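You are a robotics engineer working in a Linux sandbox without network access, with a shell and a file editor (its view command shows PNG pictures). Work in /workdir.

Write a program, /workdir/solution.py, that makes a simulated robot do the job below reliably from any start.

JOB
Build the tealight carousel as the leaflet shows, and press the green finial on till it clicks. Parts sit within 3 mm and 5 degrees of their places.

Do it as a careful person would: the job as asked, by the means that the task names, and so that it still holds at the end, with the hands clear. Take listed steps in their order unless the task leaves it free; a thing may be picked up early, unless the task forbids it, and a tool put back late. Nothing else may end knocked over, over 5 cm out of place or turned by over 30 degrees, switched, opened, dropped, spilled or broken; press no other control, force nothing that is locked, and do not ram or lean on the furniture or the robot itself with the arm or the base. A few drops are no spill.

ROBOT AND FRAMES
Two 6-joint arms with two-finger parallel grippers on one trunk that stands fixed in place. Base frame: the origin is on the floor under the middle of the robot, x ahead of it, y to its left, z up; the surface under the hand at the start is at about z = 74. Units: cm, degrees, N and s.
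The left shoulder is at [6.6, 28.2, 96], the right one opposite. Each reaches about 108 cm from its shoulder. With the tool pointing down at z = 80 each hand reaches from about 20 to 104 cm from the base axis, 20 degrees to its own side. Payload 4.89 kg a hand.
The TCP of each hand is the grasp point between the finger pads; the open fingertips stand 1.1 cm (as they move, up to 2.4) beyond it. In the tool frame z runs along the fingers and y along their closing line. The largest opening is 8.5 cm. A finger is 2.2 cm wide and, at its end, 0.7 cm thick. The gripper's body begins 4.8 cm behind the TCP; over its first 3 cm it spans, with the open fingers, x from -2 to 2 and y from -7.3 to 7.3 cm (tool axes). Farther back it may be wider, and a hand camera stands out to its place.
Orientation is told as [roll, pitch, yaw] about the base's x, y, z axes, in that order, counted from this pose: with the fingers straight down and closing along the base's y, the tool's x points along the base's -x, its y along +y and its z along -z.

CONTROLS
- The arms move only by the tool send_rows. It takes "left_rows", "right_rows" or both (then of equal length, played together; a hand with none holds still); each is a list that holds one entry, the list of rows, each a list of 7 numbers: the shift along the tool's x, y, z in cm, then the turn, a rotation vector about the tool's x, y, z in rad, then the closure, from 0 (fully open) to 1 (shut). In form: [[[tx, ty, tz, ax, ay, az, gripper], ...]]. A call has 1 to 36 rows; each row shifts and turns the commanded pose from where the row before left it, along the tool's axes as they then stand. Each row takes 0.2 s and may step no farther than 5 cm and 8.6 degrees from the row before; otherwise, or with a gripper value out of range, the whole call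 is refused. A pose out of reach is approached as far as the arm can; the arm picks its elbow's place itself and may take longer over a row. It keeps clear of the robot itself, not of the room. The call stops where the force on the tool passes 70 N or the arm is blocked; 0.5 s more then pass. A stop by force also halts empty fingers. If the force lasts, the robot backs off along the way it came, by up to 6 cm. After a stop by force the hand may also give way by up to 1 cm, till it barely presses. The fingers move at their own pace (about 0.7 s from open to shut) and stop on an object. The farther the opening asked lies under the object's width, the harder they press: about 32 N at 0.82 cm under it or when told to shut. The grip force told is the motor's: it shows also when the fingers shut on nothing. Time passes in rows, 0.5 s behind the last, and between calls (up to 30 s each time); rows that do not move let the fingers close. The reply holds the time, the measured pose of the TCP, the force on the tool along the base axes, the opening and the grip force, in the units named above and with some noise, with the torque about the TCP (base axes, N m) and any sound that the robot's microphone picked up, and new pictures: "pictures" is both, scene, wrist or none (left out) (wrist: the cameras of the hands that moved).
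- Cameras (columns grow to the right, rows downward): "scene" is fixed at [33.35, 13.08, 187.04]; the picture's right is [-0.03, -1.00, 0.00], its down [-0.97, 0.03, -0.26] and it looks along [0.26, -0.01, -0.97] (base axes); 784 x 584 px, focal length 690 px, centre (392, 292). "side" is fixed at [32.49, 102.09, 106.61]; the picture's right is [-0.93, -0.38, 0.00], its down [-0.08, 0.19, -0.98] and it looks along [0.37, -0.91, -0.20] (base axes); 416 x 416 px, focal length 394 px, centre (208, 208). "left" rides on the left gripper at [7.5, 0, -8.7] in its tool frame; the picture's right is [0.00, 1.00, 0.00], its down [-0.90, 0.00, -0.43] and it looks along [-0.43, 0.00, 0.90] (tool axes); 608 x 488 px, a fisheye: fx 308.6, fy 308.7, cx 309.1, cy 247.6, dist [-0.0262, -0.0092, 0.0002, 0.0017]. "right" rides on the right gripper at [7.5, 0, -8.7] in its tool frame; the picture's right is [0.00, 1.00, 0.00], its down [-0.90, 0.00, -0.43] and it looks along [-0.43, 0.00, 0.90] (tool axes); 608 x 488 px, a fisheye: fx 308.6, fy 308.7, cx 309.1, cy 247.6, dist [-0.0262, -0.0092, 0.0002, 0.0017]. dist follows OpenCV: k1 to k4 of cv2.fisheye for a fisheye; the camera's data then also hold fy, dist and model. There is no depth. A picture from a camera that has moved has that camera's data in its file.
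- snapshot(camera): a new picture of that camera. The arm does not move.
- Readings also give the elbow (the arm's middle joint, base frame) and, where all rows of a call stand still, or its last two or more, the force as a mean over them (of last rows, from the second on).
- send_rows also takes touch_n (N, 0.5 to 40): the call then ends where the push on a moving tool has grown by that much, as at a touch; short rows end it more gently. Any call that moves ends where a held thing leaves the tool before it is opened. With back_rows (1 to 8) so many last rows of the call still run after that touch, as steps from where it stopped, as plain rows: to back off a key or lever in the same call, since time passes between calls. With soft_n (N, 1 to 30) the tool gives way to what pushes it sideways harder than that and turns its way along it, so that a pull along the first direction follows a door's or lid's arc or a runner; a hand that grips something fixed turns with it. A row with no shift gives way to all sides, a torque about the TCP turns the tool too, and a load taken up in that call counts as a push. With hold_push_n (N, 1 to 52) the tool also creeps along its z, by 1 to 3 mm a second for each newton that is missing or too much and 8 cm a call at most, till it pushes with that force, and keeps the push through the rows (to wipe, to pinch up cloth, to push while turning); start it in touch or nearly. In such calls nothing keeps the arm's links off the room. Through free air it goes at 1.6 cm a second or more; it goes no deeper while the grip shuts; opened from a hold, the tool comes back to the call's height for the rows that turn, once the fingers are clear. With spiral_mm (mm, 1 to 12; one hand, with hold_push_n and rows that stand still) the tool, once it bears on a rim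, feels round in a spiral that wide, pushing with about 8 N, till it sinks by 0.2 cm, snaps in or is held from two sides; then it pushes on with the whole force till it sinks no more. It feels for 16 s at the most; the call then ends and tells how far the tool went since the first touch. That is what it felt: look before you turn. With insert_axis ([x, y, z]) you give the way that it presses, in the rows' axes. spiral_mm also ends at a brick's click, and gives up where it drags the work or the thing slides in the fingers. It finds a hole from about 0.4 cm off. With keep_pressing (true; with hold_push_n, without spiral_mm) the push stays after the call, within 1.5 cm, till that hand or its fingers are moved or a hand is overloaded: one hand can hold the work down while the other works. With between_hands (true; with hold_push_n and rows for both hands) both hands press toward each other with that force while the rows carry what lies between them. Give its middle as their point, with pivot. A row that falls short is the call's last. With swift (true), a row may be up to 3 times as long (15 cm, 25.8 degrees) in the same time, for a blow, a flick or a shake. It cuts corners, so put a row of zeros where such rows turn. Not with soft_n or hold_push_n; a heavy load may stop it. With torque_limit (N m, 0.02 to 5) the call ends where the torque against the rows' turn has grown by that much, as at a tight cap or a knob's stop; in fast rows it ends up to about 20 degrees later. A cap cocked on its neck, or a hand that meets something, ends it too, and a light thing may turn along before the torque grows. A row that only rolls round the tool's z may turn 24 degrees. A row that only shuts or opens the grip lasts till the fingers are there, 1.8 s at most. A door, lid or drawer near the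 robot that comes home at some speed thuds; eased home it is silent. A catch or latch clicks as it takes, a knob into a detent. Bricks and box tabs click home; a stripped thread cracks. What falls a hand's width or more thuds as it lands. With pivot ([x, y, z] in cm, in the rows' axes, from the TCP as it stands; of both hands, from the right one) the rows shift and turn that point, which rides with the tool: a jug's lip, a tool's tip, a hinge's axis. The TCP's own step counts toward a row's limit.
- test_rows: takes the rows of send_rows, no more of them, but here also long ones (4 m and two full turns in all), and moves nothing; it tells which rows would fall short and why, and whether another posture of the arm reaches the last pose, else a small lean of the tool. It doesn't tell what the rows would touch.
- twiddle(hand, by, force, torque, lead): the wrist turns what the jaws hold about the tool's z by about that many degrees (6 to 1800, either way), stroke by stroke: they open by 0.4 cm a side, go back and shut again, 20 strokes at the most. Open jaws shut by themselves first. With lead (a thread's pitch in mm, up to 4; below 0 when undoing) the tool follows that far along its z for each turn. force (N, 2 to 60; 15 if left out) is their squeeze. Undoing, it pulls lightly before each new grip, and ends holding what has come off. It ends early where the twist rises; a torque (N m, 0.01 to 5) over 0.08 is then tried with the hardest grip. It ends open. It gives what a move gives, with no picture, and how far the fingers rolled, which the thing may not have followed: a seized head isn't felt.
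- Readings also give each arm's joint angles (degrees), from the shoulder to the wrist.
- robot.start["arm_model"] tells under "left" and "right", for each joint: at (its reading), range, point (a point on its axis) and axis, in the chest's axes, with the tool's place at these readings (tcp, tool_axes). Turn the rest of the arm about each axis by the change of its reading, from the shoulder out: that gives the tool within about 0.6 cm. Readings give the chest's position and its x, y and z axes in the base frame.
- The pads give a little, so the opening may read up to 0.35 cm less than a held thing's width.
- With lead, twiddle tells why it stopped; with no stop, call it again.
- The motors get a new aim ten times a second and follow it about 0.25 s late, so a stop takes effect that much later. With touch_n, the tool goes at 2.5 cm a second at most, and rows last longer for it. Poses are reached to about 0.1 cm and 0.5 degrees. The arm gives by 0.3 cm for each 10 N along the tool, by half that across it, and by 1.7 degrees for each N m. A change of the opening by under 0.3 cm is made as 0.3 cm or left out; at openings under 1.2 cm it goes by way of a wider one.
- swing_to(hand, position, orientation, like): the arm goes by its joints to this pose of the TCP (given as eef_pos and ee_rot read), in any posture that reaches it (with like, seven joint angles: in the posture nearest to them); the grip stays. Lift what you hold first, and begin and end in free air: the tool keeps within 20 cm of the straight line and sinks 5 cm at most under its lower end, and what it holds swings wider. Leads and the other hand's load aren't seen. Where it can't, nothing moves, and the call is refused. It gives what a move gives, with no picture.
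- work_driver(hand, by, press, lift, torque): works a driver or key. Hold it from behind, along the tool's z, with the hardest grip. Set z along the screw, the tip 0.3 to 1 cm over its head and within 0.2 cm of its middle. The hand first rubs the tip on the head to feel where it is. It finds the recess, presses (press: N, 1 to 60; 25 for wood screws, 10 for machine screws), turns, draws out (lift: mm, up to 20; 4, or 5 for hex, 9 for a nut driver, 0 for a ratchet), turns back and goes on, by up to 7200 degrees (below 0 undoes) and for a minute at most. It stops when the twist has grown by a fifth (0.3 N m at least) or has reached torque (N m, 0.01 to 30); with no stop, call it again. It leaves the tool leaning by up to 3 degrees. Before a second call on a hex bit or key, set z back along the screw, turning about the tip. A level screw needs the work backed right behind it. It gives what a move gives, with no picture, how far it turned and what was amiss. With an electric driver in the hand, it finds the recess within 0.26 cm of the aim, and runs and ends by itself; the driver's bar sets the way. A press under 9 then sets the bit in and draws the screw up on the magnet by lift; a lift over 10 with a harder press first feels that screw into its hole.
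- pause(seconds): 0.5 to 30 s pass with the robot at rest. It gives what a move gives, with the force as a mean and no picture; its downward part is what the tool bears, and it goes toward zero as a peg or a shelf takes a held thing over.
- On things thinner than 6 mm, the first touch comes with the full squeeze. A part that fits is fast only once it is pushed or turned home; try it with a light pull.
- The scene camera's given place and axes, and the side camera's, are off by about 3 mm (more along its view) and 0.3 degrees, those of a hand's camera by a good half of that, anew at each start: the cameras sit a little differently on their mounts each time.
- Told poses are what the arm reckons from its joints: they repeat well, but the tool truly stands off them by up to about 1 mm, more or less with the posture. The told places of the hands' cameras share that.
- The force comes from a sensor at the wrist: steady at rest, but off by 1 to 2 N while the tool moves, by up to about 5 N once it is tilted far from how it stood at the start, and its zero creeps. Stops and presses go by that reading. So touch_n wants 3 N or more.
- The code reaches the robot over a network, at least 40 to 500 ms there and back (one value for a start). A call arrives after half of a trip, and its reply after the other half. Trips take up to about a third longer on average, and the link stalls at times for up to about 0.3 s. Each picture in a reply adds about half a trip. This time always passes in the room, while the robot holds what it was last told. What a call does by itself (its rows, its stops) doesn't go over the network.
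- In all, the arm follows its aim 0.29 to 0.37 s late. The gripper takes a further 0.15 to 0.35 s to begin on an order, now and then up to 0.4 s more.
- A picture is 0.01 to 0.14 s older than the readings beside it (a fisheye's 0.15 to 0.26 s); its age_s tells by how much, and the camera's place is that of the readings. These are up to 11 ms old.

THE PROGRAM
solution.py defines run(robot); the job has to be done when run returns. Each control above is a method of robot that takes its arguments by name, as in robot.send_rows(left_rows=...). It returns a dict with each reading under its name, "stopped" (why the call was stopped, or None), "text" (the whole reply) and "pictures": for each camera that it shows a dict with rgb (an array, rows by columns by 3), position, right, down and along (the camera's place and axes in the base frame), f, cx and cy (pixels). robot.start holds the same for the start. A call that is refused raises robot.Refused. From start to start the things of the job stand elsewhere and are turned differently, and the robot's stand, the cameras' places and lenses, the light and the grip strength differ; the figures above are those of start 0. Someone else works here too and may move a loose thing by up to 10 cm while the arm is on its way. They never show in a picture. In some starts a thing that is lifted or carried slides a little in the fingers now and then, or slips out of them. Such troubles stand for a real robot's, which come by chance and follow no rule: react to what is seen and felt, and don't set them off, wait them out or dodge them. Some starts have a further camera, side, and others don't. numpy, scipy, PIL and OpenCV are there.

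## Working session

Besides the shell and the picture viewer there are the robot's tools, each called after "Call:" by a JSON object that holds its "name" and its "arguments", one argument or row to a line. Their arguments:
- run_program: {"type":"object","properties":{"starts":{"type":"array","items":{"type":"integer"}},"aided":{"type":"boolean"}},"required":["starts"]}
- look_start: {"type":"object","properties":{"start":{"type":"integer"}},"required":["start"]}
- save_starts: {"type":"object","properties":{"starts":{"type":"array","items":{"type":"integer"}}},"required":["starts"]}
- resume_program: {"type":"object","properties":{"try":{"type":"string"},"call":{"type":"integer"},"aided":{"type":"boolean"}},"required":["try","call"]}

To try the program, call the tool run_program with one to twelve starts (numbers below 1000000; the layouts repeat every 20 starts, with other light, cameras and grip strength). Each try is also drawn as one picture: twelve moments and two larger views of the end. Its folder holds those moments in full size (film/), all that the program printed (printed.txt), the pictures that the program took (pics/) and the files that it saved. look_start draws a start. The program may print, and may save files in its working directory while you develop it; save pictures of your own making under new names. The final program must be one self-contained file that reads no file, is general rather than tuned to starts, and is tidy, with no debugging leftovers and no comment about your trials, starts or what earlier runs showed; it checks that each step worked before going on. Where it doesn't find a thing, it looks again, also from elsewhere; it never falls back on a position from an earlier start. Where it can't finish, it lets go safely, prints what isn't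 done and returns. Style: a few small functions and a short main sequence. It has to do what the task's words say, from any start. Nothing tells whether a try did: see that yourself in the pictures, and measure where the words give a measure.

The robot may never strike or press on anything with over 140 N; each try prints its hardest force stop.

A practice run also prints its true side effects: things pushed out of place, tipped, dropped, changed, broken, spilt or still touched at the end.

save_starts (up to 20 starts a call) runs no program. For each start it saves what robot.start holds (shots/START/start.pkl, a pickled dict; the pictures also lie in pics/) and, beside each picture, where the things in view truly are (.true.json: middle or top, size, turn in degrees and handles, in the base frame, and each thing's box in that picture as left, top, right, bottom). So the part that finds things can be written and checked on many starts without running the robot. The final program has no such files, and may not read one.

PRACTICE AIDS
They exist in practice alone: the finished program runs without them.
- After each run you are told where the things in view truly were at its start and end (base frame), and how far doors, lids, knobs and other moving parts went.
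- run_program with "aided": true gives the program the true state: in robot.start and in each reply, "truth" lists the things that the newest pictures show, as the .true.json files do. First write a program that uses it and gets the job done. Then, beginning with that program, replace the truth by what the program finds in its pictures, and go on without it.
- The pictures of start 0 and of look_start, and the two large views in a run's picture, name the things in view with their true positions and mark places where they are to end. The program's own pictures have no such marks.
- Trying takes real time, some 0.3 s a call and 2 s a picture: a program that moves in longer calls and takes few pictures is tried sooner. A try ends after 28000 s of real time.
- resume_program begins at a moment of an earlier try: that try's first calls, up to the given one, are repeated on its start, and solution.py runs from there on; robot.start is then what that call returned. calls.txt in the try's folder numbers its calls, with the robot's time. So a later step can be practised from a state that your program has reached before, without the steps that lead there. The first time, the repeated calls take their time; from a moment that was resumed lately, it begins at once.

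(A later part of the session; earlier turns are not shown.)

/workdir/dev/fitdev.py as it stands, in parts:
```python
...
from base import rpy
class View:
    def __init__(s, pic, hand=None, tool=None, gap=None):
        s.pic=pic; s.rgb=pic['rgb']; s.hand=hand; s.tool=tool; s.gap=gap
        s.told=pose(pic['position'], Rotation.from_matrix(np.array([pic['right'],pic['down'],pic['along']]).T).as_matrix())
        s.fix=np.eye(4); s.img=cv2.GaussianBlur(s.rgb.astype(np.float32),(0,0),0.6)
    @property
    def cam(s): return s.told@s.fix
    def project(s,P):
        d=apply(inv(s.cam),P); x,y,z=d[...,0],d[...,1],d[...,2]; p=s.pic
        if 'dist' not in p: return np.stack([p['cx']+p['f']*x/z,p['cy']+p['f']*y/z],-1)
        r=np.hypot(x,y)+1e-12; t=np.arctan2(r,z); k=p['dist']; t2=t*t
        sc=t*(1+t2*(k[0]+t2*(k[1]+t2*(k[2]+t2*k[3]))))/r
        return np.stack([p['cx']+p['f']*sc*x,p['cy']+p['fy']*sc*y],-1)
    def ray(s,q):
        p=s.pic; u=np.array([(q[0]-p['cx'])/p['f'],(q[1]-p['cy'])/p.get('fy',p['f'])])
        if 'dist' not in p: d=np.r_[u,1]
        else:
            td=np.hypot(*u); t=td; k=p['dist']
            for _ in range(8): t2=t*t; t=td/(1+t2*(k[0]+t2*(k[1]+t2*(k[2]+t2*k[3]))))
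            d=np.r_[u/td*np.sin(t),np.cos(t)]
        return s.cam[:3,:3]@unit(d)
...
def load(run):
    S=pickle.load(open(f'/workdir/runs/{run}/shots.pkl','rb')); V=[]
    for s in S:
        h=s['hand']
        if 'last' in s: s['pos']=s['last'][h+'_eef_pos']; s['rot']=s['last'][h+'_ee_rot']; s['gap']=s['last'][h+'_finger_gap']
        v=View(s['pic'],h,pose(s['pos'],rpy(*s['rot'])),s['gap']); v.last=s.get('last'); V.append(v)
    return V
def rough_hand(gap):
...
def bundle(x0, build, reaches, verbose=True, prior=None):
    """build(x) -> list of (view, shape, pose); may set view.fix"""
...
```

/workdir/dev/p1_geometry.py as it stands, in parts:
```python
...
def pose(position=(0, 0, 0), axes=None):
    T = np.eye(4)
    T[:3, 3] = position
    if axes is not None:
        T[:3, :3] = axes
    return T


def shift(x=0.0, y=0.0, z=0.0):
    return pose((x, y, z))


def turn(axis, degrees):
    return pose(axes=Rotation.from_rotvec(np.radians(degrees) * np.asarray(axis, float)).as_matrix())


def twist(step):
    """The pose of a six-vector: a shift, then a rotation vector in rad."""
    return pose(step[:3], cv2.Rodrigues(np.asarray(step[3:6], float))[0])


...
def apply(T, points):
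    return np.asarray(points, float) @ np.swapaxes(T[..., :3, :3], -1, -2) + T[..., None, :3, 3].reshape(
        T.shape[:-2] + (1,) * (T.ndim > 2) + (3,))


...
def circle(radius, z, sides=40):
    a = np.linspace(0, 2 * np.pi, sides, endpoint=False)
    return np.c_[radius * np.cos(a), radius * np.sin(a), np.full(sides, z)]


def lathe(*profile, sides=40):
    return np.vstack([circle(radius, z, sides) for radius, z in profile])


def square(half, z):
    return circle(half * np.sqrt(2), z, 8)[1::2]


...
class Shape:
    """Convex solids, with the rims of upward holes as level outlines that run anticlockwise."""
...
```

```bash
cd /workdir/dev
python3 - <<'EOF'
s=open('fitdev.py').read()
s=s.replace("v.last=s.get('last'); V.append(v)","v.last=s.get('last'); V.append(v)\n        if 'dist' in v.pic: v.told=v.tool@MOUNT")
s=s.replace("class View:","MOUNT=pose([7.5,0,-8.7],np.array([[0,1,0],[-.9028,0,-.4301],[-.4301,0,.9028]]).T)\nclass View:")
open('fitdev.py','w').write(s)
EOF
cat > t1.py <<'EOF'
from fitdev import *
V=load('005_start0'); W=load('003_start0'); G=load('004_start0')
np.set_printoptions(precision=3,suppress=True,linewidth=200)
def hub(R,h,rh,half,rb):
    return Shape([lathe((R,0),(R,h))],[circle(rb,h,20)]+[apply(turn(Z,60*k)@shift(rh),square(half,h)) for k in range(6)],pitch=0.2)
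out={}
for hand,hv in (('left',V[0:13]),('right',V[22:35])):
    def build(x):
        sh=hub(*x[12:17]); T=shift(37.9,13.5,74)@turn(Z,-176)@twist(x[:6])
        for v in hv: v.fix=twist(x[6:12]); v.bias=x[17]
        return [(v,sh,T) for v in hv]
    for pr in (.3,.0001):
        x0=np.r_[np.zeros(12),2.9,2.6,1.85,0.43,0.42,0]
        x=bundle(x0,build,(8,5,3,2),pr<.1,prior=[1]*3+[.002,.002,.1]+[.3]*3+[.003]*3+[pr]+[.3]*5)
        print(hand,x[:6],x[6:9],np.degrees(x[9:12]),x[12:])
    out[hand]=twist(x[6:12])
pickle.dump(out,open('fix0.pkl','wb'))
for v in V+W+G: v.fix=out[v.hand]; v.bias=0
def pads(gap,hw,t,tip,c,L=3.72):
    sh=Shape([[(x,s*(gap/2+y),z) for y in (0,t) for sx in (1,-1) for x,z in ((sx*hw,tip-L),(sx*hw,tip-c),(sx*(hw-.3*c),tip-.3*c),(sx*(hw-c),tip))] for s in (1,-1)],pitch=.05)
    E=sh.edges; eye=np.array([7.5,0,-8.7])
    f1=np.sum((eye-E[:,0])*E[:,2],1)>0; f2=np.sum((eye-E[:,0])*E[:,3],1)>0
    sh.edges=E[(f1!=f2)&((E[:,0,2]>tip-1.0)|((E[:,0,0]<-1)&(E[:,0,2]>tip-L+.5)))]
    return sh
for vs in ([V[12],V[0],W[17]],[V[34],V[22],G[0]],*[[g] for g in G[1:9]]):
    g=vs[0].gap
    for v in vs: v.own=1
    def build(x): return [(v,pads(*x[3:]),v.tool@shift(*x[:3])) for v in vs]
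    x=bundle([0,0,0,max(g,.02),1.1,.67,2.41-5.7+np.sqrt(5.7**2-(g/2-.6)**2),.3],build,(8,5,3,2,2),False,prior=[.3,.3,1e-4,.3,.001,.3,.3,.3])
    print(vs[0].hand,g,x)
EOF
python3 t1.py
```

```text
left [-0.004 -0.011  0.057  0.    -0.    -0.01 ] [0.08  0.091 0.244] [ 0.025 -0.025 -0.013] [2.891 2.61  1.818 0.412 0.411 0.077]
8 3228 med 0.175 in1 0.96
5 3226 med 0.168 in1 0.98
3 3224 med 0.168 in1 0.99
2 3221 med 0.17 in1 0.99
left [-0.004 -0.011  0.054  0.001 -0.    -0.01 ] [0.105 0.082 0.202] [ 0.003 -0.116 -0.015] [2.9   2.612 1.823 0.413 0.412 0.079]
right [-0.018  0.023 -0.042  0.    -0.    -0.011] [-0.051 -0.145  0.281] [-0.045  0.105  0.107] [2.912 2.628 1.831 0.409 0.405 0.122]
8 3226 med 0.162 in1 0.96
5 3222 med 0.139 in1 0.98
3 3217 med 0.138 in1 0.99
2 3208 med 0.139 in1 0.99
right [-0.018  0.022 -0.038 -0.    -0.    -0.011] [-0.083 -0.134  0.337] [-0.018  0.224  0.101] [2.9   2.624 1.824 0.407 0.403 0.117]
left 8.53 [-0.161  0.013  0.     8.682  1.1    0.685  1.277  0.427]
right 8.53 [-0.114  0.005  0.     8.651  1.1    0.665  1.216  0.437]
right 6.84 [-0.094  0.002  0.     6.911  1.1    0.664  1.789  0.454]
right 5.13 [-0.043  0.002  0.     5.165  1.1    0.649  2.126  0.458]
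right 4.23 [-0.036  0.003  0.     4.258  1.1    0.648  2.263  0.455]
right 3.45 [ 0.014  0.002 -0.     3.437  1.1    0.639  2.297  0.463]
right 2.52 [ 0.055  0.001 -0.     2.526  1.1    0.632  2.29   0.441]
right 1.71 [ 0.067  0.001 -0.     1.738  1.1    0.631  2.365  0.524]
right 0.87 [-0.01   0.001 -0.     0.89   1.1    0.639  2.326  0.298]
right 0.0 [-0.017  0.01  -0.    -0.154  1.1    0.629  2.365  0.386]
```

```bash
cd /workdir/dev; cat > t1.py <<'EOF'
from fitdev import *
import json
V=load('005_start0'); W=load('003_start0'); G=load('004_start0')
np.set_printoptions(precision=3,suppress=True,linewidth=200)
out=pickle.load(open('fix0.pkl','rb'))
out={'left':twist([.09,.087,.225,0,np.radians(-.06),0]),'right':twist([-.067,-.14,.31,0,np.radians(.165),np.radians(.1)])}
for v in V+W+G: v.fix=out[v.hand] if 'dist' in v.pic else np.eye(4)
def pads(gap,hw,t,tip,c,L=3.72):
    sh=Shape([[(x,s*(gap/2+y),z) for y in (0,t) for sx in (1,-1) for x,z in ((sx*hw,tip-L),(sx*hw,tip-c),(sx*(hw-.3*c),tip-.3*c),(sx*(hw-c),tip))] for s in (1,-1)],pitch=.05)
    E=sh.edges; eye=np.array([7.5,0,-8.7])
    f1=np.sum((eye-E[:,0])*E[:,2],1)>0; f2=np.sum((eye-E[:,0])*E[:,3],1)>0
    sh.edges=E[(f1!=f2)&((E[:,0,2]>tip-1.0)|((E[:,0,0]<-1)&(E[:,0,2]>tip-L+.5)))]
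    return sh
for vs in ([V[12],V[0],W[17]],[V[34],V[22],G[0]]):
    for v in vs: v.own=1
    def build(x): return [(v,pads(*x),v.tool) for v in vs]
    print(bundle([8.55,1.1,.66,1.1,.4],build,(8,5,3,2,2),False,prior=[.3,.3,.3,.3,.3]))
def truth(s):
    return json.load(open(f'../shots/{s}/pics/000_scene.true.json'))['things']
stats={}
for s in range(20):
    d=pickle.load(open(f'../shots/{s}/start.pkl','rb')); v=View(d['pictures']['scene'])
    a,b=np.meshgrid(np.arange(35,90,1.),np.arange(-40,50,1.))
    def samp(P): q=v.project(P.reshape(-1,1,3)).astype(np.float32); return cv2.remap(v.img,q[...,0],q[...,1],cv2.INTER_LINEAR).reshape(-1,3)
    white=np.median(samp(np.stack([a,b,0*a+74],-1)),0)
    line=f'{s} {white.round()}'
    for t in truth(s):
        c=np.array(t['centre']); n=t['name'].split()[-1]; T=pose(c)@turn(Z,t['yaw'])
        off={'base':[[4,0,-.2],[-4,0,-.2],[0,4,-.2],[0,-4,-.2],[8,0,-.2],[0,8,-.2]],'tealight':[[1,0,.6],[-1,0,.6]],'mast':[[0,0,2],[0,0,4]],'spindle':[[0,0,0],[0,0,-.5]],'hub':[[2.5,0,1.3],[-2.5,0,1.3]],'vane':[[-3.5,0,-.5],[2,0,0],[3,0,0]],'finial':[[0,0,0]],'holder':[[0,-1,1.4],[5,-1,1.4]]}[n]
        col=samp(apply(T,off))/white
        stats.setdefault(n,[]).append(np.median(cv2.cvtColor(col[None].astype(np.float32),cv2.COLOR_RGB2HSV)[0],0))
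        if n=='mast': stats.setdefault('block',[]).append(np.median(cv2.cvtColor((samp(apply(T,[[-3,1.5,-3.7],[-3,-1.5,-3.7],[-7,0,-3.7]]))/white)[None].astype(np.float32),cv2.COLOR_RGB2HSV)[0],0))
    if s%4==0: print(line)
for n,a in stats.items():
    a=np.array(a); a[:,0]=(a[:,0]+60)%360-60
    print(n,[np.percentile(a[:,k],[8,25,50,75,92]).round(2).tolist() for k in range(3)])
EOF
python3 t1.py
```

```text
[8.474 1.06  0.683 1.061 0.385]
[8.536 1.077 0.665 1.071 0.406]
0 [171. 181. 192.]
4 [161. 169. 176.]
8 [164. 176. 185.]Traceback (most recent call last):
  File "/workdir/dev/t1.py", line 29, in <module>
    off={'base':[[4,0,-.2],[-4,0,-.2],[0,4,-.2],[0,-4,-.2],[8,0,-.2],[0,8,-.2]],'tealight':[[1,0,.6],[-1,0,.6]],'mast':[[0,0,2],[0,0,4]],'spindle':[[0,0,0],[0,0,-.5]],'hub':[[2.5,0,1.3],[-2.5,0,1.3]],'vane':[[-3.5,0,-.5],[2,0,0],[3,0,0]],'finial':[[0,0,0]],'holder':[[0,-1,1.4],[5,-1,1.4]]}[n]
        ~~~~~~~~~~~~~~~~~~~~~~~~~~~~~~~~~~~~~~~~~~~~~~~~~~~~~~~~~~~~~~~~~~~~~~~~~~~~~~~~~~~~~~~~~~~~~~~~~~~~~~~~~~~~~~~~~~~~~~~~~~~~~~~~~~~~~~~~~~~~~~~~~~~~~~~~~~~~~~~~~~~~~~~~~~~~~~~~~~~~~~~~~~~~~~~~~~~~~~~~~~~~~~~~~~~~~~~~~~~~~~~~~~~~~~~~~~~~~~~~~~~~~~~~~~~~~~~~~~~~~~~~~~~~~~~~~~~~~~~~~~^^^
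KeyError: 'leaflet'
```

```bash
cd /workdir; ls; ls dev runs v | head -150
```

```text
dev
pics
runs
shots
solution.py
start0
v
dev:
__pycache__
base.py
fitdev.py
fix0.pkl
p1_geometry.py
t1.py
t2.py
vw.py

runs:
002_start0
003_start0
004_start0
005_start0

v:
a.png
b.png
l.png
m0.png
m1.png
m2.png
m3.png
m4.png
r.png
```

```bash
cd /workdir; cat dev/p1_geometry.py; cat dev/base.py; cat dev/vw.py
```

```text
"""Builds the tealight carousel: tealights, mast, spindle, hub, vanes and finial, in that order."""
import itertools
from dataclasses import dataclass, field

import cv2
import numpy as np
from scipy.spatial import ConvexHull, cKDTree
from scipy.spatial.transform import Rotation

X, Y, Z = np.eye(3)


# ---------------------------------------------------------------- poses (4 x 4, cm and degrees)

def pose(position=(0, 0, 0), axes=None):
    T = np.eye(4)
    T[:3, 3] = position
    if axes is not None:
        T[:3, :3] = axes
    return T


def shift(x=0.0, y=0.0, z=0.0):
    return pose((x, y, z))


def turn(axis, degrees):
    return pose(axes=Rotation.from_rotvec(np.radians(degrees) * np.asarray(axis, float)).as_matrix())


def twist(step):
    """The pose of a six-vector: a shift, then a rotation vector in rad."""
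    return pose(step[:3], cv2.Rodrigues(np.asarray(step[3:6], float))[0])


def untwist(T):
    return np.r_[T[:3, 3], Rotation.from_matrix(T[:3, :3]).as_rotvec()]


def inv(T):
    return np.linalg.inv(T)


def apply(T, points):
    return np.asarray(points, float) @ np.swapaxes(T[..., :3, :3], -1, -2) + T[..., None, :3, 3].reshape(
        T.shape[:-2] + (1,) * (T.ndim > 2) + (3,))


def norm(v):
    return np.linalg.norm(v, axis=-1)


def unit(v):
    return v / (norm(v)[..., None] + 1e-12)


def angle(a, b):
    return np.degrees(np.arccos(np.clip(np.sum(unit(a) * unit(b), -1), -1, 1)))


def heading(T):
    return np.degrees(np.arctan2(T[1, 0], T[0, 0]))


def wrap(degrees, period=360.0):
    return (degrees + period / 2) % period - period / 2


# ---------------------------------------------------------------- shapes

def box(x, y, z):
    return np.array(list(itertools.product(x, y, z)), float)


def circle(radius, z, sides=40):
    a = np.linspace(0, 2 * np.pi, sides, endpoint=False)
    return np.c_[radius * np.cos(a), radius * np.sin(a), np.full(sides, z)]


def lathe(*profile, sides=40):
    return np.vstack([circle(radius, z, sides) for radius, z in profile])


def square(half, z):
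    return circle(half * np.sqrt(2), z, 8)[1::2]


def edge_samples(a, b, normal_1, normal_2, pitch):
    """Rows of point, tangent and the two faces' normals, along the edge from a to b."""
    count = max(1, round(norm(b - a) / pitch))
    points = a + np.outer((np.arange(count) + 0.5) / count, b - a)
    return np.hstack([points, np.tile(np.r_[unit(b - a), normal_1, normal_2], (count, 1))])


class Shape:
    """Convex solids, with the rims of upward holes as level outlines that run anticlockwise."""

    def __init__(self, solids, rims=(), pitch=0.15):
        self.solids = [np.asarray(solid, float) for solid in solids]
        self.planes, rows = [], []
        for solid in self.solids:
            hull = ConvexHull(solid)
            self.planes.append(np.unique(hull.equations.round(5), axis=0))
            for face, others in enumerate(hull.neighbors):
                for corner, other in enumerate(others):
                    normals = hull.equations[[face, other], :3]
                    if face < other and normals[0] @ normals[1] < 0.99999:
                        rows.append(edge_samples(*solid[np.delete(hull.simplices[face], corner)], *normals, pitch))
        for rim in rims:
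            for a, b in zip(rim, np.roll(rim, -1, 0)):
                rows.append(edge_samples(a, b, Z, np.cross(Z, unit(b - a)), pitch))
        self.edges = np.vstack(rows).reshape(-1, 4, 3)
        self.corners = np.vstack(self.solids)
        self.middle = (self.corners.min(0) + self.corners.max(0)) / 2
        self.radius = norm(self.corners - self.middle).max()

    def hides(self, points, eye, grow=-0.02):
        """Which of the points lie in or behind this shape as seen from eye, all in its own frame."""
        hidden = np.zeros(len(points), bool)
        for planes in self.planes:
            height = points @ planes[:, :3].T + planes[:, 3] - grow
            slope = (eye - points) @ planes[:, :3].T + 1e-12
            crossing = -height / slope
            enter = np.where(slope < 0, crossing, 0).max(1)
            hidden |= np.maximum(enter, 0) < np.where(slope > 0, crossing, 1).min(1)
        return hidden
import numpy as np, pickle, time, os
from scipy.spatial.transform import Rotation as Rot
R0 = np.diag([-1., 1., -1.])
def rpy(r, p, y): return Rot.from_euler('xyz', [r, p, y], degrees=True).as_matrix() @ R0
def to_rpy(R): return Rot.from_matrix(R @ R0).as_euler('xyz', degrees=True)
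class Arms:
    def __init__(s, robot):
        s.r = robot; s.last = robot.start; s.grip = {'left': 0., 'right': 0.}
    def pose(s, h):
        return np.array(s.last[h + '_eef_pos'], float), rpy(*s.last[h + '_ee_rot'])
    def rows(s, h, p, R, g, step=4.0, ang=8.0):
        p0, Rs = s.pose(h)
        rv = Rot.from_matrix(Rs.T @ R).as_rotvec()
        n = int(max(1, np.ceil(np.linalg.norm(p - p0) / step), np.ceil(np.degrees(np.linalg.norm(rv)) / ang)))
        out = []
        for i in range(n):
            Ri = Rs @ Rot.from_rotvec(rv * i / n).as_matrix()
            out.append([*(Ri.T @ (p - p0) / n), *(rv / n), g])
        return [[float(v) for v in r] for r in out]
    def send(s, h, rows, **kw):
        kw.setdefault('pictures', 'none')
        for i in range(0, len(rows), 36):
            s.last = s.r.send_rows(**{h + '_rows': [rows[i:i + 36]]}, **kw)
        return s.last
    def move(s, h, p, R=None, g=None, step=4.0, **kw):
        if g is not None: s.grip[h] = g
        if R is None: R = s.pose(h)[1]
        return s.send(h, s.rows(h, np.array(p, float), R, s.grip[h], step), **kw)
    def snap(s, cam):
        r = s.r.snapshot(camera=cam)
        return r
import numpy as np, cv2, pickle
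def proj(pic, P):
    P = np.asarray(P, float); d = P - np.array(pic['position'], float)
    x, y, z = d @ np.array(pic['right']), d @ np.array(pic['down']), d @ np.array(pic['along'])
    if 'dist' not in pic:
        return np.stack([pic['cx'] + pic['f'] * x / z, pic['cy'] + pic['f'] * y / z], -1)
    r = np.hypot(x, y) + 1e-12; t = np.arctan2(r, z); k = pic['dist']; t2 = t * t
    s = t * (1 + t2 * (k[0] + t2 * (k[1] + t2 * (k[2] + t2 * k[3])))) / r
    return np.stack([pic['cx'] + pic['f'] * s * x, pic['cy'] + pic['fy'] * s * y], -1)
def plane(pic, o, u, v, w, h):
    """picture of a plane: origin o at centre, u,v = per pixel steps"""
    X, Y = np.meshgrid(np.arange(w) - w / 2, np.arange(h) - h / 2)
    P = np.array(o) + X[..., None] * np.array(u) + Y[..., None] * np.array(v)
    q = proj(pic, P).astype(np.float32)
    return cv2.remap(pic['rgb'], q[..., 0], q[..., 1], cv2.INTER_CUBIC)
def crop(pic, P, half=60, k=4):
    q = proj(pic, P); im = cv2.getRectSubPix(pic['rgb'], (2*half+1, 2*half+1), (float(round(q[0])), float(round(q[1]))))
    return cv2.resize(im, None, fx=k, fy=k, interpolation=cv2.INTER_CUBIC)
def grid(ims, n):
    h = max(i.shape[0] for i in ims); w = max(i.shape[1] for i in ims)
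    out = np.zeros((h * ((len(ims) + n - 1) // n), w * n, 3), np.uint8)
    for k, i in enumerate(ims): out[(k // n) * h:(k // n) * h + i.shape[0], (k % n) * w:(k % n) * w + i.shape[1]] = i
    return out
def save(name, im): cv2.imwrite('/workdir/v/' + name, np.ascontiguousarray(im[..., ::-1]))
```

```bash
cd /workdir; cat dev/fitdev.py; cat dev/t1.py; cat solution.py
```

```text
from p1_geometry import *
import pickle, vw
from scipy.optimize import least_squares
from base import rpy
MOUNT=pose([7.5,0,-8.7],np.array([[0,1,0],[-.9028,0,-.4301],[-.4301,0,.9028]]).T)
class View:
    def __init__(s, pic, hand=None, tool=None, gap=None):
        s.pic=pic; s.rgb=pic['rgb']; s.hand=hand; s.tool=tool; s.gap=gap
        s.told=pose(pic['position'], Rotation.from_matrix(np.array([pic['right'],pic['down'],pic['along']]).T).as_matrix())
        s.fix=np.eye(4); s.img=cv2.GaussianBlur(s.rgb.astype(np.float32),(0,0),0.6)
    @property
    def cam(s): return s.told@s.fix
    def project(s,P):
        d=apply(inv(s.cam),P); x,y,z=d[...,0],d[...,1],d[...,2]; p=s.pic
        if 'dist' not in p: return np.stack([p['cx']+p['f']*x/z,p['cy']+p['f']*y/z],-1)
        r=np.hypot(x,y)+1e-12; t=np.arctan2(r,z); k=p['dist']; t2=t*t
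        sc=t*(1+t2*(k[0]+t2*(k[1]+t2*(k[2]+t2*k[3]))))/r
        return np.stack([p['cx']+p['f']*sc*x,p['cy']+p['fy']*sc*y],-1)
    def ray(s,q):
        p=s.pic; u=np.array([(q[0]-p['cx'])/p['f'],(q[1]-p['cy'])/p.get('fy',p['f'])])
        if 'dist' not in p: d=np.r_[u,1]
        else:
            td=np.hypot(*u); t=td; k=p['dist']
            for _ in range(8): t2=t*t; t=td/(1+t2*(k[0]+t2*(k[1]+t2*(k[2]+t2*k[3]))))
            d=np.r_[u/td*np.sin(t),np.cos(t)]
        return s.cam[:3,:3]@unit(d)
def visible(view, shape, T, blockers=()):
    eye=apply(inv(T),view.cam[:3,3]); E=shape.edges
    f1=np.sum((eye-E[:,0])*E[:,2],1)>0; f2=np.sum((eye-E[:,0])*E[:,3],1)>0
    E=E[(f1!=f2)|(f1&f2&(np.sum(E[:,2]*E[:,3],1)<0.8))]
    E=E[~shape.hides(E[:,0],eye)]
    for sh,B in blockers:
        E=E[~sh.hides(apply(inv(B)@T,E[:,0]),apply(inv(B),view.cam[:3,3]),0.1)]
    q=view.project(apply(T,E[:,0])); t=unit(view.project(apply(T,E[:,0]+0.02*E[:,1]))-q)
    ok=(q[:,0]>8)&(q[:,1]>8)&(q[:,0]<view.rgb.shape[1]-8)&(q[:,1]<view.rgb.shape[0]-8)
    return E[ok],q[ok],t[ok]
def search(view,q,t,reach):
    n=np.c_[-t[:,1],t[:,0]]; s=np.arange(-reach-1,reach+1.01,0.5); prof=0
    for a in (-1.5,0,1.5):
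        g=(q[:,None]+a*t[:,None]+s[None,:,None]*n[:,None]).astype(np.float32)
        prof=prof+cv2.remap(view.img,g[...,0],g[...,1],cv2.INTER_LINEAR)/3
    G=norm(prof[:,2:]-prof[:,:-2]); s=s[1:-1]
    peak=(G[:,1:-1]>=G[:,:-2])&(G[:,1:-1]>=G[:,2:])
    sc=peak*np.sqrt(G[:,1:-1])*np.exp(-0.5*(s[1:-1]/(0.6*reach))**2); k=sc.argmax(1)+1; i=np.arange(len(q))
    a,b,c=G[i,k-1],G[i,k],G[i,k+1]; off=s[k]+0.25*(a-c)/np.minimum(a-2*b+c,-1e-6)
    ok=(sc.max(1)>0)&(b>8)
    search.sign=np.sign((prof[i,k+3-(k+3>=prof.shape[1])]-prof[i,k-1]).sum(1))
    return q+off[:,None]*n,n,ok,b
def load(run):
    S=pickle.load(open(f'/workdir/runs/{run}/shots.pkl','rb')); V=[]
    for s in S:
        h=s['hand']
        if 'last' in s: s['pos']=s['last'][h+'_eef_pos']; s['rot']=s['last'][h+'_ee_rot']; s['gap']=s['last'][h+'_finger_gap']
        v=View(s['pic'],h,pose(s['pos'],rpy(*s['rot'])),s['gap']); v.last=s.get('last'); V.append(v)
        if 'dist' in v.pic: v.told=v.tool@MOUNT
    return V
def rough_hand(gap):
    g=gap/2; tip=2.4-1.3*(gap/8.53)**2.3
    return Shape([box((-1.15,1.15),(s*g,s*(g+1.3)),(tip-4.2,tip)) for s in (1,-1)]+[box((-2,2),(s*g,s*7.3),(tip-12,tip-3.6)) for s in (1,-1)]+[box((-3,3),(-4,4),(-12,-4.8))],pitch=5)
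def overlay(view, items, centre, half=70, k=5):
    c=np.round(view.project(np.array(centre,float))).astype(int); x0,y0=c[0]-half,c[1]-half
    im=cv2.resize(cv2.getRectSubPix(view.rgb,(2*half+1,2*half+1),(float(c[0]),float(c[1]))),None,fx=k,fy=k,interpolation=cv2.INTER_CUBIC)
    for sh,T in items:
        E,q,t=visible(view,sh,T)
        for p in q: cv2.circle(im,(int(round((p[0]-x0+.5)*k-.5)),int(round((p[1]-y0+.5)*k-.5))),1,(0,0,255),-1)
    return im
def bundle(x0, build, reaches, verbose=True, prior=None):
    """build(x) -> list of (view, shape, pose); may set view.fix"""
    x=np.array(x0,float)
    for reach in reaches:
        obs=[]
        for v,sh,T in build(x):
            E,q,t=visible(v,sh,T,[(rough_hand(v.gap),v.tool)] if v.tool is not None and not getattr(v,'own',0) else [])
            m,n,ok,g=search(v,q,t,reach); obs.append((m[ok],n[ok],t[ok],q[ok],search.sign[ok]))
        xs=x.copy()
        def res(x):
            out=[]
            for (v,sh,T),(m,n,t0,q0,sg) in zip(build(x),obs):
                E,q,t=visible(v,sh,T)
                f=lambda t:3*np.c_[t[:,0]**2-t[:,1]**2,2*t[:,0]*t[:,1]]
                i=cKDTree(np.c_[q,f(t)]).query(np.c_[q0,f(t0)])[1]
                nn=np.c_[-t[i,1],t[i,0]]; nn*=np.sign(np.sum(nn*n,1))[:,None]
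                out.append(np.sum((q[i]-m)*nn,1)-sg*getattr(v,'bias',0))
            return np.concatenate(out)
        r=res(x); J=np.zeros((len(r),len(x)))
        for j in range(len(x)):
            d=np.zeros(len(x)); d[j]=5e-4; J[:,j]=(res(x+d)-r)/5e-4
        good=np.abs(J).max(1)<1500; J=J[good]; r=r[good]
        dx=np.zeros(len(x)); pw=np.full(len(x),2.) if prior is None else 1/np.array(prior)
        for _ in range(10):
            e=r+J@dx; w=1/(1+(e/max(0.5,reach/5))**2)**2
            dx=-np.linalg.solve(J.T@(J*w[:,None])+np.diag(pw**2),J.T@(w*r)+pw**2*(x-x0))
        x=x+dx
        if verbose: print(reach,len(r),'med',np.median(np.abs(e)).round(3),'in1',np.mean(np.abs(e)<1).round(2))
    build(x)
    return x
from fitdev import *
import json
V=load('005_start0'); W=load('003_start0'); G=load('004_start0')
np.set_printoptions(precision=3,suppress=True,linewidth=200)
out=pickle.load(open('fix0.pkl','rb'))
out={'left':twist([.09,.087,.225,0,np.radians(-.06),0]),'right':twist([-.067,-.14,.31,0,np.radians(.165),np.radians(.1)])}
for v in V+W+G: v.fix=out[v.hand] if 'dist' in v.pic else np.eye(4)
def pads(gap,hw,t,tip,c,L=3.72):
    sh=Shape([[(x,s*(gap/2+y),z) for y in (0,t) for sx in (1,-1) for x,z in ((sx*hw,tip-L),(sx*hw,tip-c),(sx*(hw-.3*c),tip-.3*c),(sx*(hw-c),tip))] for s in (1,-1)],pitch=.05)
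    E=sh.edges; eye=np.array([7.5,0,-8.7])
    f1=np.sum((eye-E[:,0])*E[:,2],1)>0; f2=np.sum((eye-E[:,0])*E[:,3],1)>0
    sh.edges=E[(f1!=f2)&((E[:,0,2]>tip-1.0)|((E[:,0,0]<-1)&(E[:,0,2]>tip-L+.5)))]
    return sh
for vs in ([V[12],V[0],W[17]],[V[34],V[22],G[0]]):
    for v in vs: v.own=1
    def build(x): return [(v,pads(*x),v.tool) for v in vs]
    print(bundle([8.55,1.1,.66,1.1,.4],build,(8,5,3,2,2),False,prior=[.3,.3,.3,.3,.3]))
def truth(s):
    return json.load(open(f'../shots/{s}/pics/000_scene.true.json'))['things']
stats={}
for s in range(20):
    d=pickle.load(open(f'../shots/{s}/start.pkl','rb')); v=View(d['pictures']['scene'])
    a,b=np.meshgrid(np.arange(35,90,1.),np.arange(-40,50,1.))
    def samp(P): q=v.project(P.reshape(-1,1,3)).astype(np.float32); return cv2.remap(v.img,q[...,0],q[...,1],cv2.INTER_LINEAR).reshape(-1,3)
    white=np.median(samp(np.stack([a,b,0*a+74],-1)),0)
    line=f'{s} {white.round()}'
    for t in truth(s):
        c=np.array(t['centre']); n=t['name'].split()[-1]; T=pose(c)@turn(Z,t['yaw'])
        off={'base':[[4,0,-.2],[-4,0,-.2],[0,4,-.2],[0,-4,-.2],[8,0,-.2],[0,8,-.2]],'tealight':[[1,0,.6],[-1,0,.6]],'mast':[[0,0,2],[0,0,4]],'spindle':[[0,0,0],[0,0,-.5]],'hub':[[2.5,0,1.3],[-2.5,0,1.3]],'vane':[[-3.5,0,-.5],[2,0,0],[3,0,0]],'finial':[[0,0,0]],'holder':[[0,-1,1.4],[5,-1,1.4]]}[n]
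        col=samp(apply(T,off))/white
        stats.setdefault(n,[]).append(np.median(cv2.cvtColor(col[None].astype(np.float32),cv2.COLOR_RGB2HSV)[0],0))
        if n=='mast': stats.setdefault('block',[]).append(np.median(cv2.cvtColor((samp(apply(T,[[-3,1.5,-3.7],[-3,-1.5,-3.7],[-7,0,-3.7]]))/white)[None].astype(np.float32),cv2.COLOR_RGB2HSV)[0],0))
    if s%4==0: print(line)
for n,a in stats.items():
    a=np.array(a); a[:,0]=(a[:,0]+60)%360-60
    print(n,[np.percentile(a[:,k],[8,25,50,75,92]).round(2).tolist() for k in range(3)])
import sys; sys.path.insert(0, '/workdir/dev')
from base import *
def run(robot):
    A = Arms(robot); shots=[]
    def show(t, h='right'): print(t, A.last['clock'], A.last[h+'_eef_pos'], A.last[h+'_ee_rot'], A.last[h+'_finger_gap'], A.last[h+'_finger_force'], A.last[h+'_force'], A.last['stopped'])
    def shot(h, tag):
        A.send(h, [[0,0,0,0,0,0,A.grip[h]]]*2)
        p = A.snap(h)['pictures'][h]
        shots.append(dict(tag=tag, pic=p, hand=h, last={k:v for k,v in A.last.items() if k!='pictures'}))
        print(len(shots)-1, tag, end=' '); show('',h)
    def view(h, tag, c, d, R):
        A.move(h, np.array(c)-R[:,2]*d, R); shot(h, tag)
    def touch(h, p):
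        A.move(h, [p[0],p[1],80], rpy(0,0,0), 1); A.move(h, [p[0],p[1],77.2], rpy(0,0,0), 1)
        A.send(h, [[0,0,.05,0,0,0,1]]*30, touch_n=3); show('touch',h); print(A.last['text'][:200])
        A.last = robot.pause(seconds=1); show('pause',h)
        A.send(h, [[0,0,-1,0,0,0,1]]); show('up1',h)
        A.move(h, [p[0],p[1],86], rpy(0,0,0), 0)
    hub=[37.9,13.5,76.6]
    for h in ('left','right'):
        A.move(h, [38,13.5,95], rpy(0,0,0))
        for y in (0,-60,-120,-60,0,60,120,60):
            view(h,'hub',hub,5,rpy(0,0,y))
        for r,p in ((30,0),(-30,0),(0,25),(0,-15)):
            view(h,'hub',hub,5,rpy(r,p,0))
        A.move(h, [38,13.5,86], rpy(0,0,0))
        touch(h,[37,6]); shot(h,'table')
        if h=='left':
            view(h,'tea',[47.6,10.2,75.5],5,rpy(-40,0,0)); view(h,'tea',[47.6,10.2,75.5],5,rpy(0,-20,0))
            A.move(h, [55,15,92], rpy(0,0,0))
            view(h,'spindle',[60.2,23.4,79],6,rpy(0,-30,0)); view(h,'spindle',[60.2,23.4,79],6,rpy(0,-40,20))
            A.move(h, [52,25,92], rpy(0,-30,0))
            view(h,'mast',[59.7,36.8,82],8,rpy(0,-30,0)); view(h,'mast',[59.7,36.8,86],4,rpy(0,10,0))
            A.move(h, [55,25,98], rpy(0,0,0))
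            view(h,'base',[63.8,7.8,77],10,rpy(0,-25,0)); view(h,'base',[63.8,7.8,77],10,rpy(-35,0,0)); view(h,'base',[63.8,7.8,77],8,rpy(0,25,0))
            A.move(h, [45,50,105], rpy(0,0,0))
    h='right'
    A.move(h, [46,-20,90], rpy(0,0,0))
    for r,p in ((35,0),(-30,0),(0,30),(0,-30)):
        view(h,'vane4',[46.1,-20.5,75.1],6,rpy(r,p,0))
    view(h,'finial',[52.1,-17.1,75],5,rpy(0,-35,0)); view(h,'finial',[52.1,-17.1,75],5,rpy(0,-40,-34))
    A.move(h, [55,-20,90], rpy(0,0,0))
    view(h,'holder',[65.5,-19.1,76],14,rpy(0,0,0)); view(h,'holder',[65.5,-19.1,76],10,rpy(0,-20,50))
    A.move(h, [40,-60,108], rpy(0,0,0)); A.move('left', [35,62,108], rpy(0,0,0))
    shots.append(dict(tag='scene',pic=A.snap('scene')['pictures']['scene'],hand='left',last={k:v for k,v in A.last.items() if k!='pictures'}))
    pickle.dump(shots, open('shots.pkl','wb'))
```

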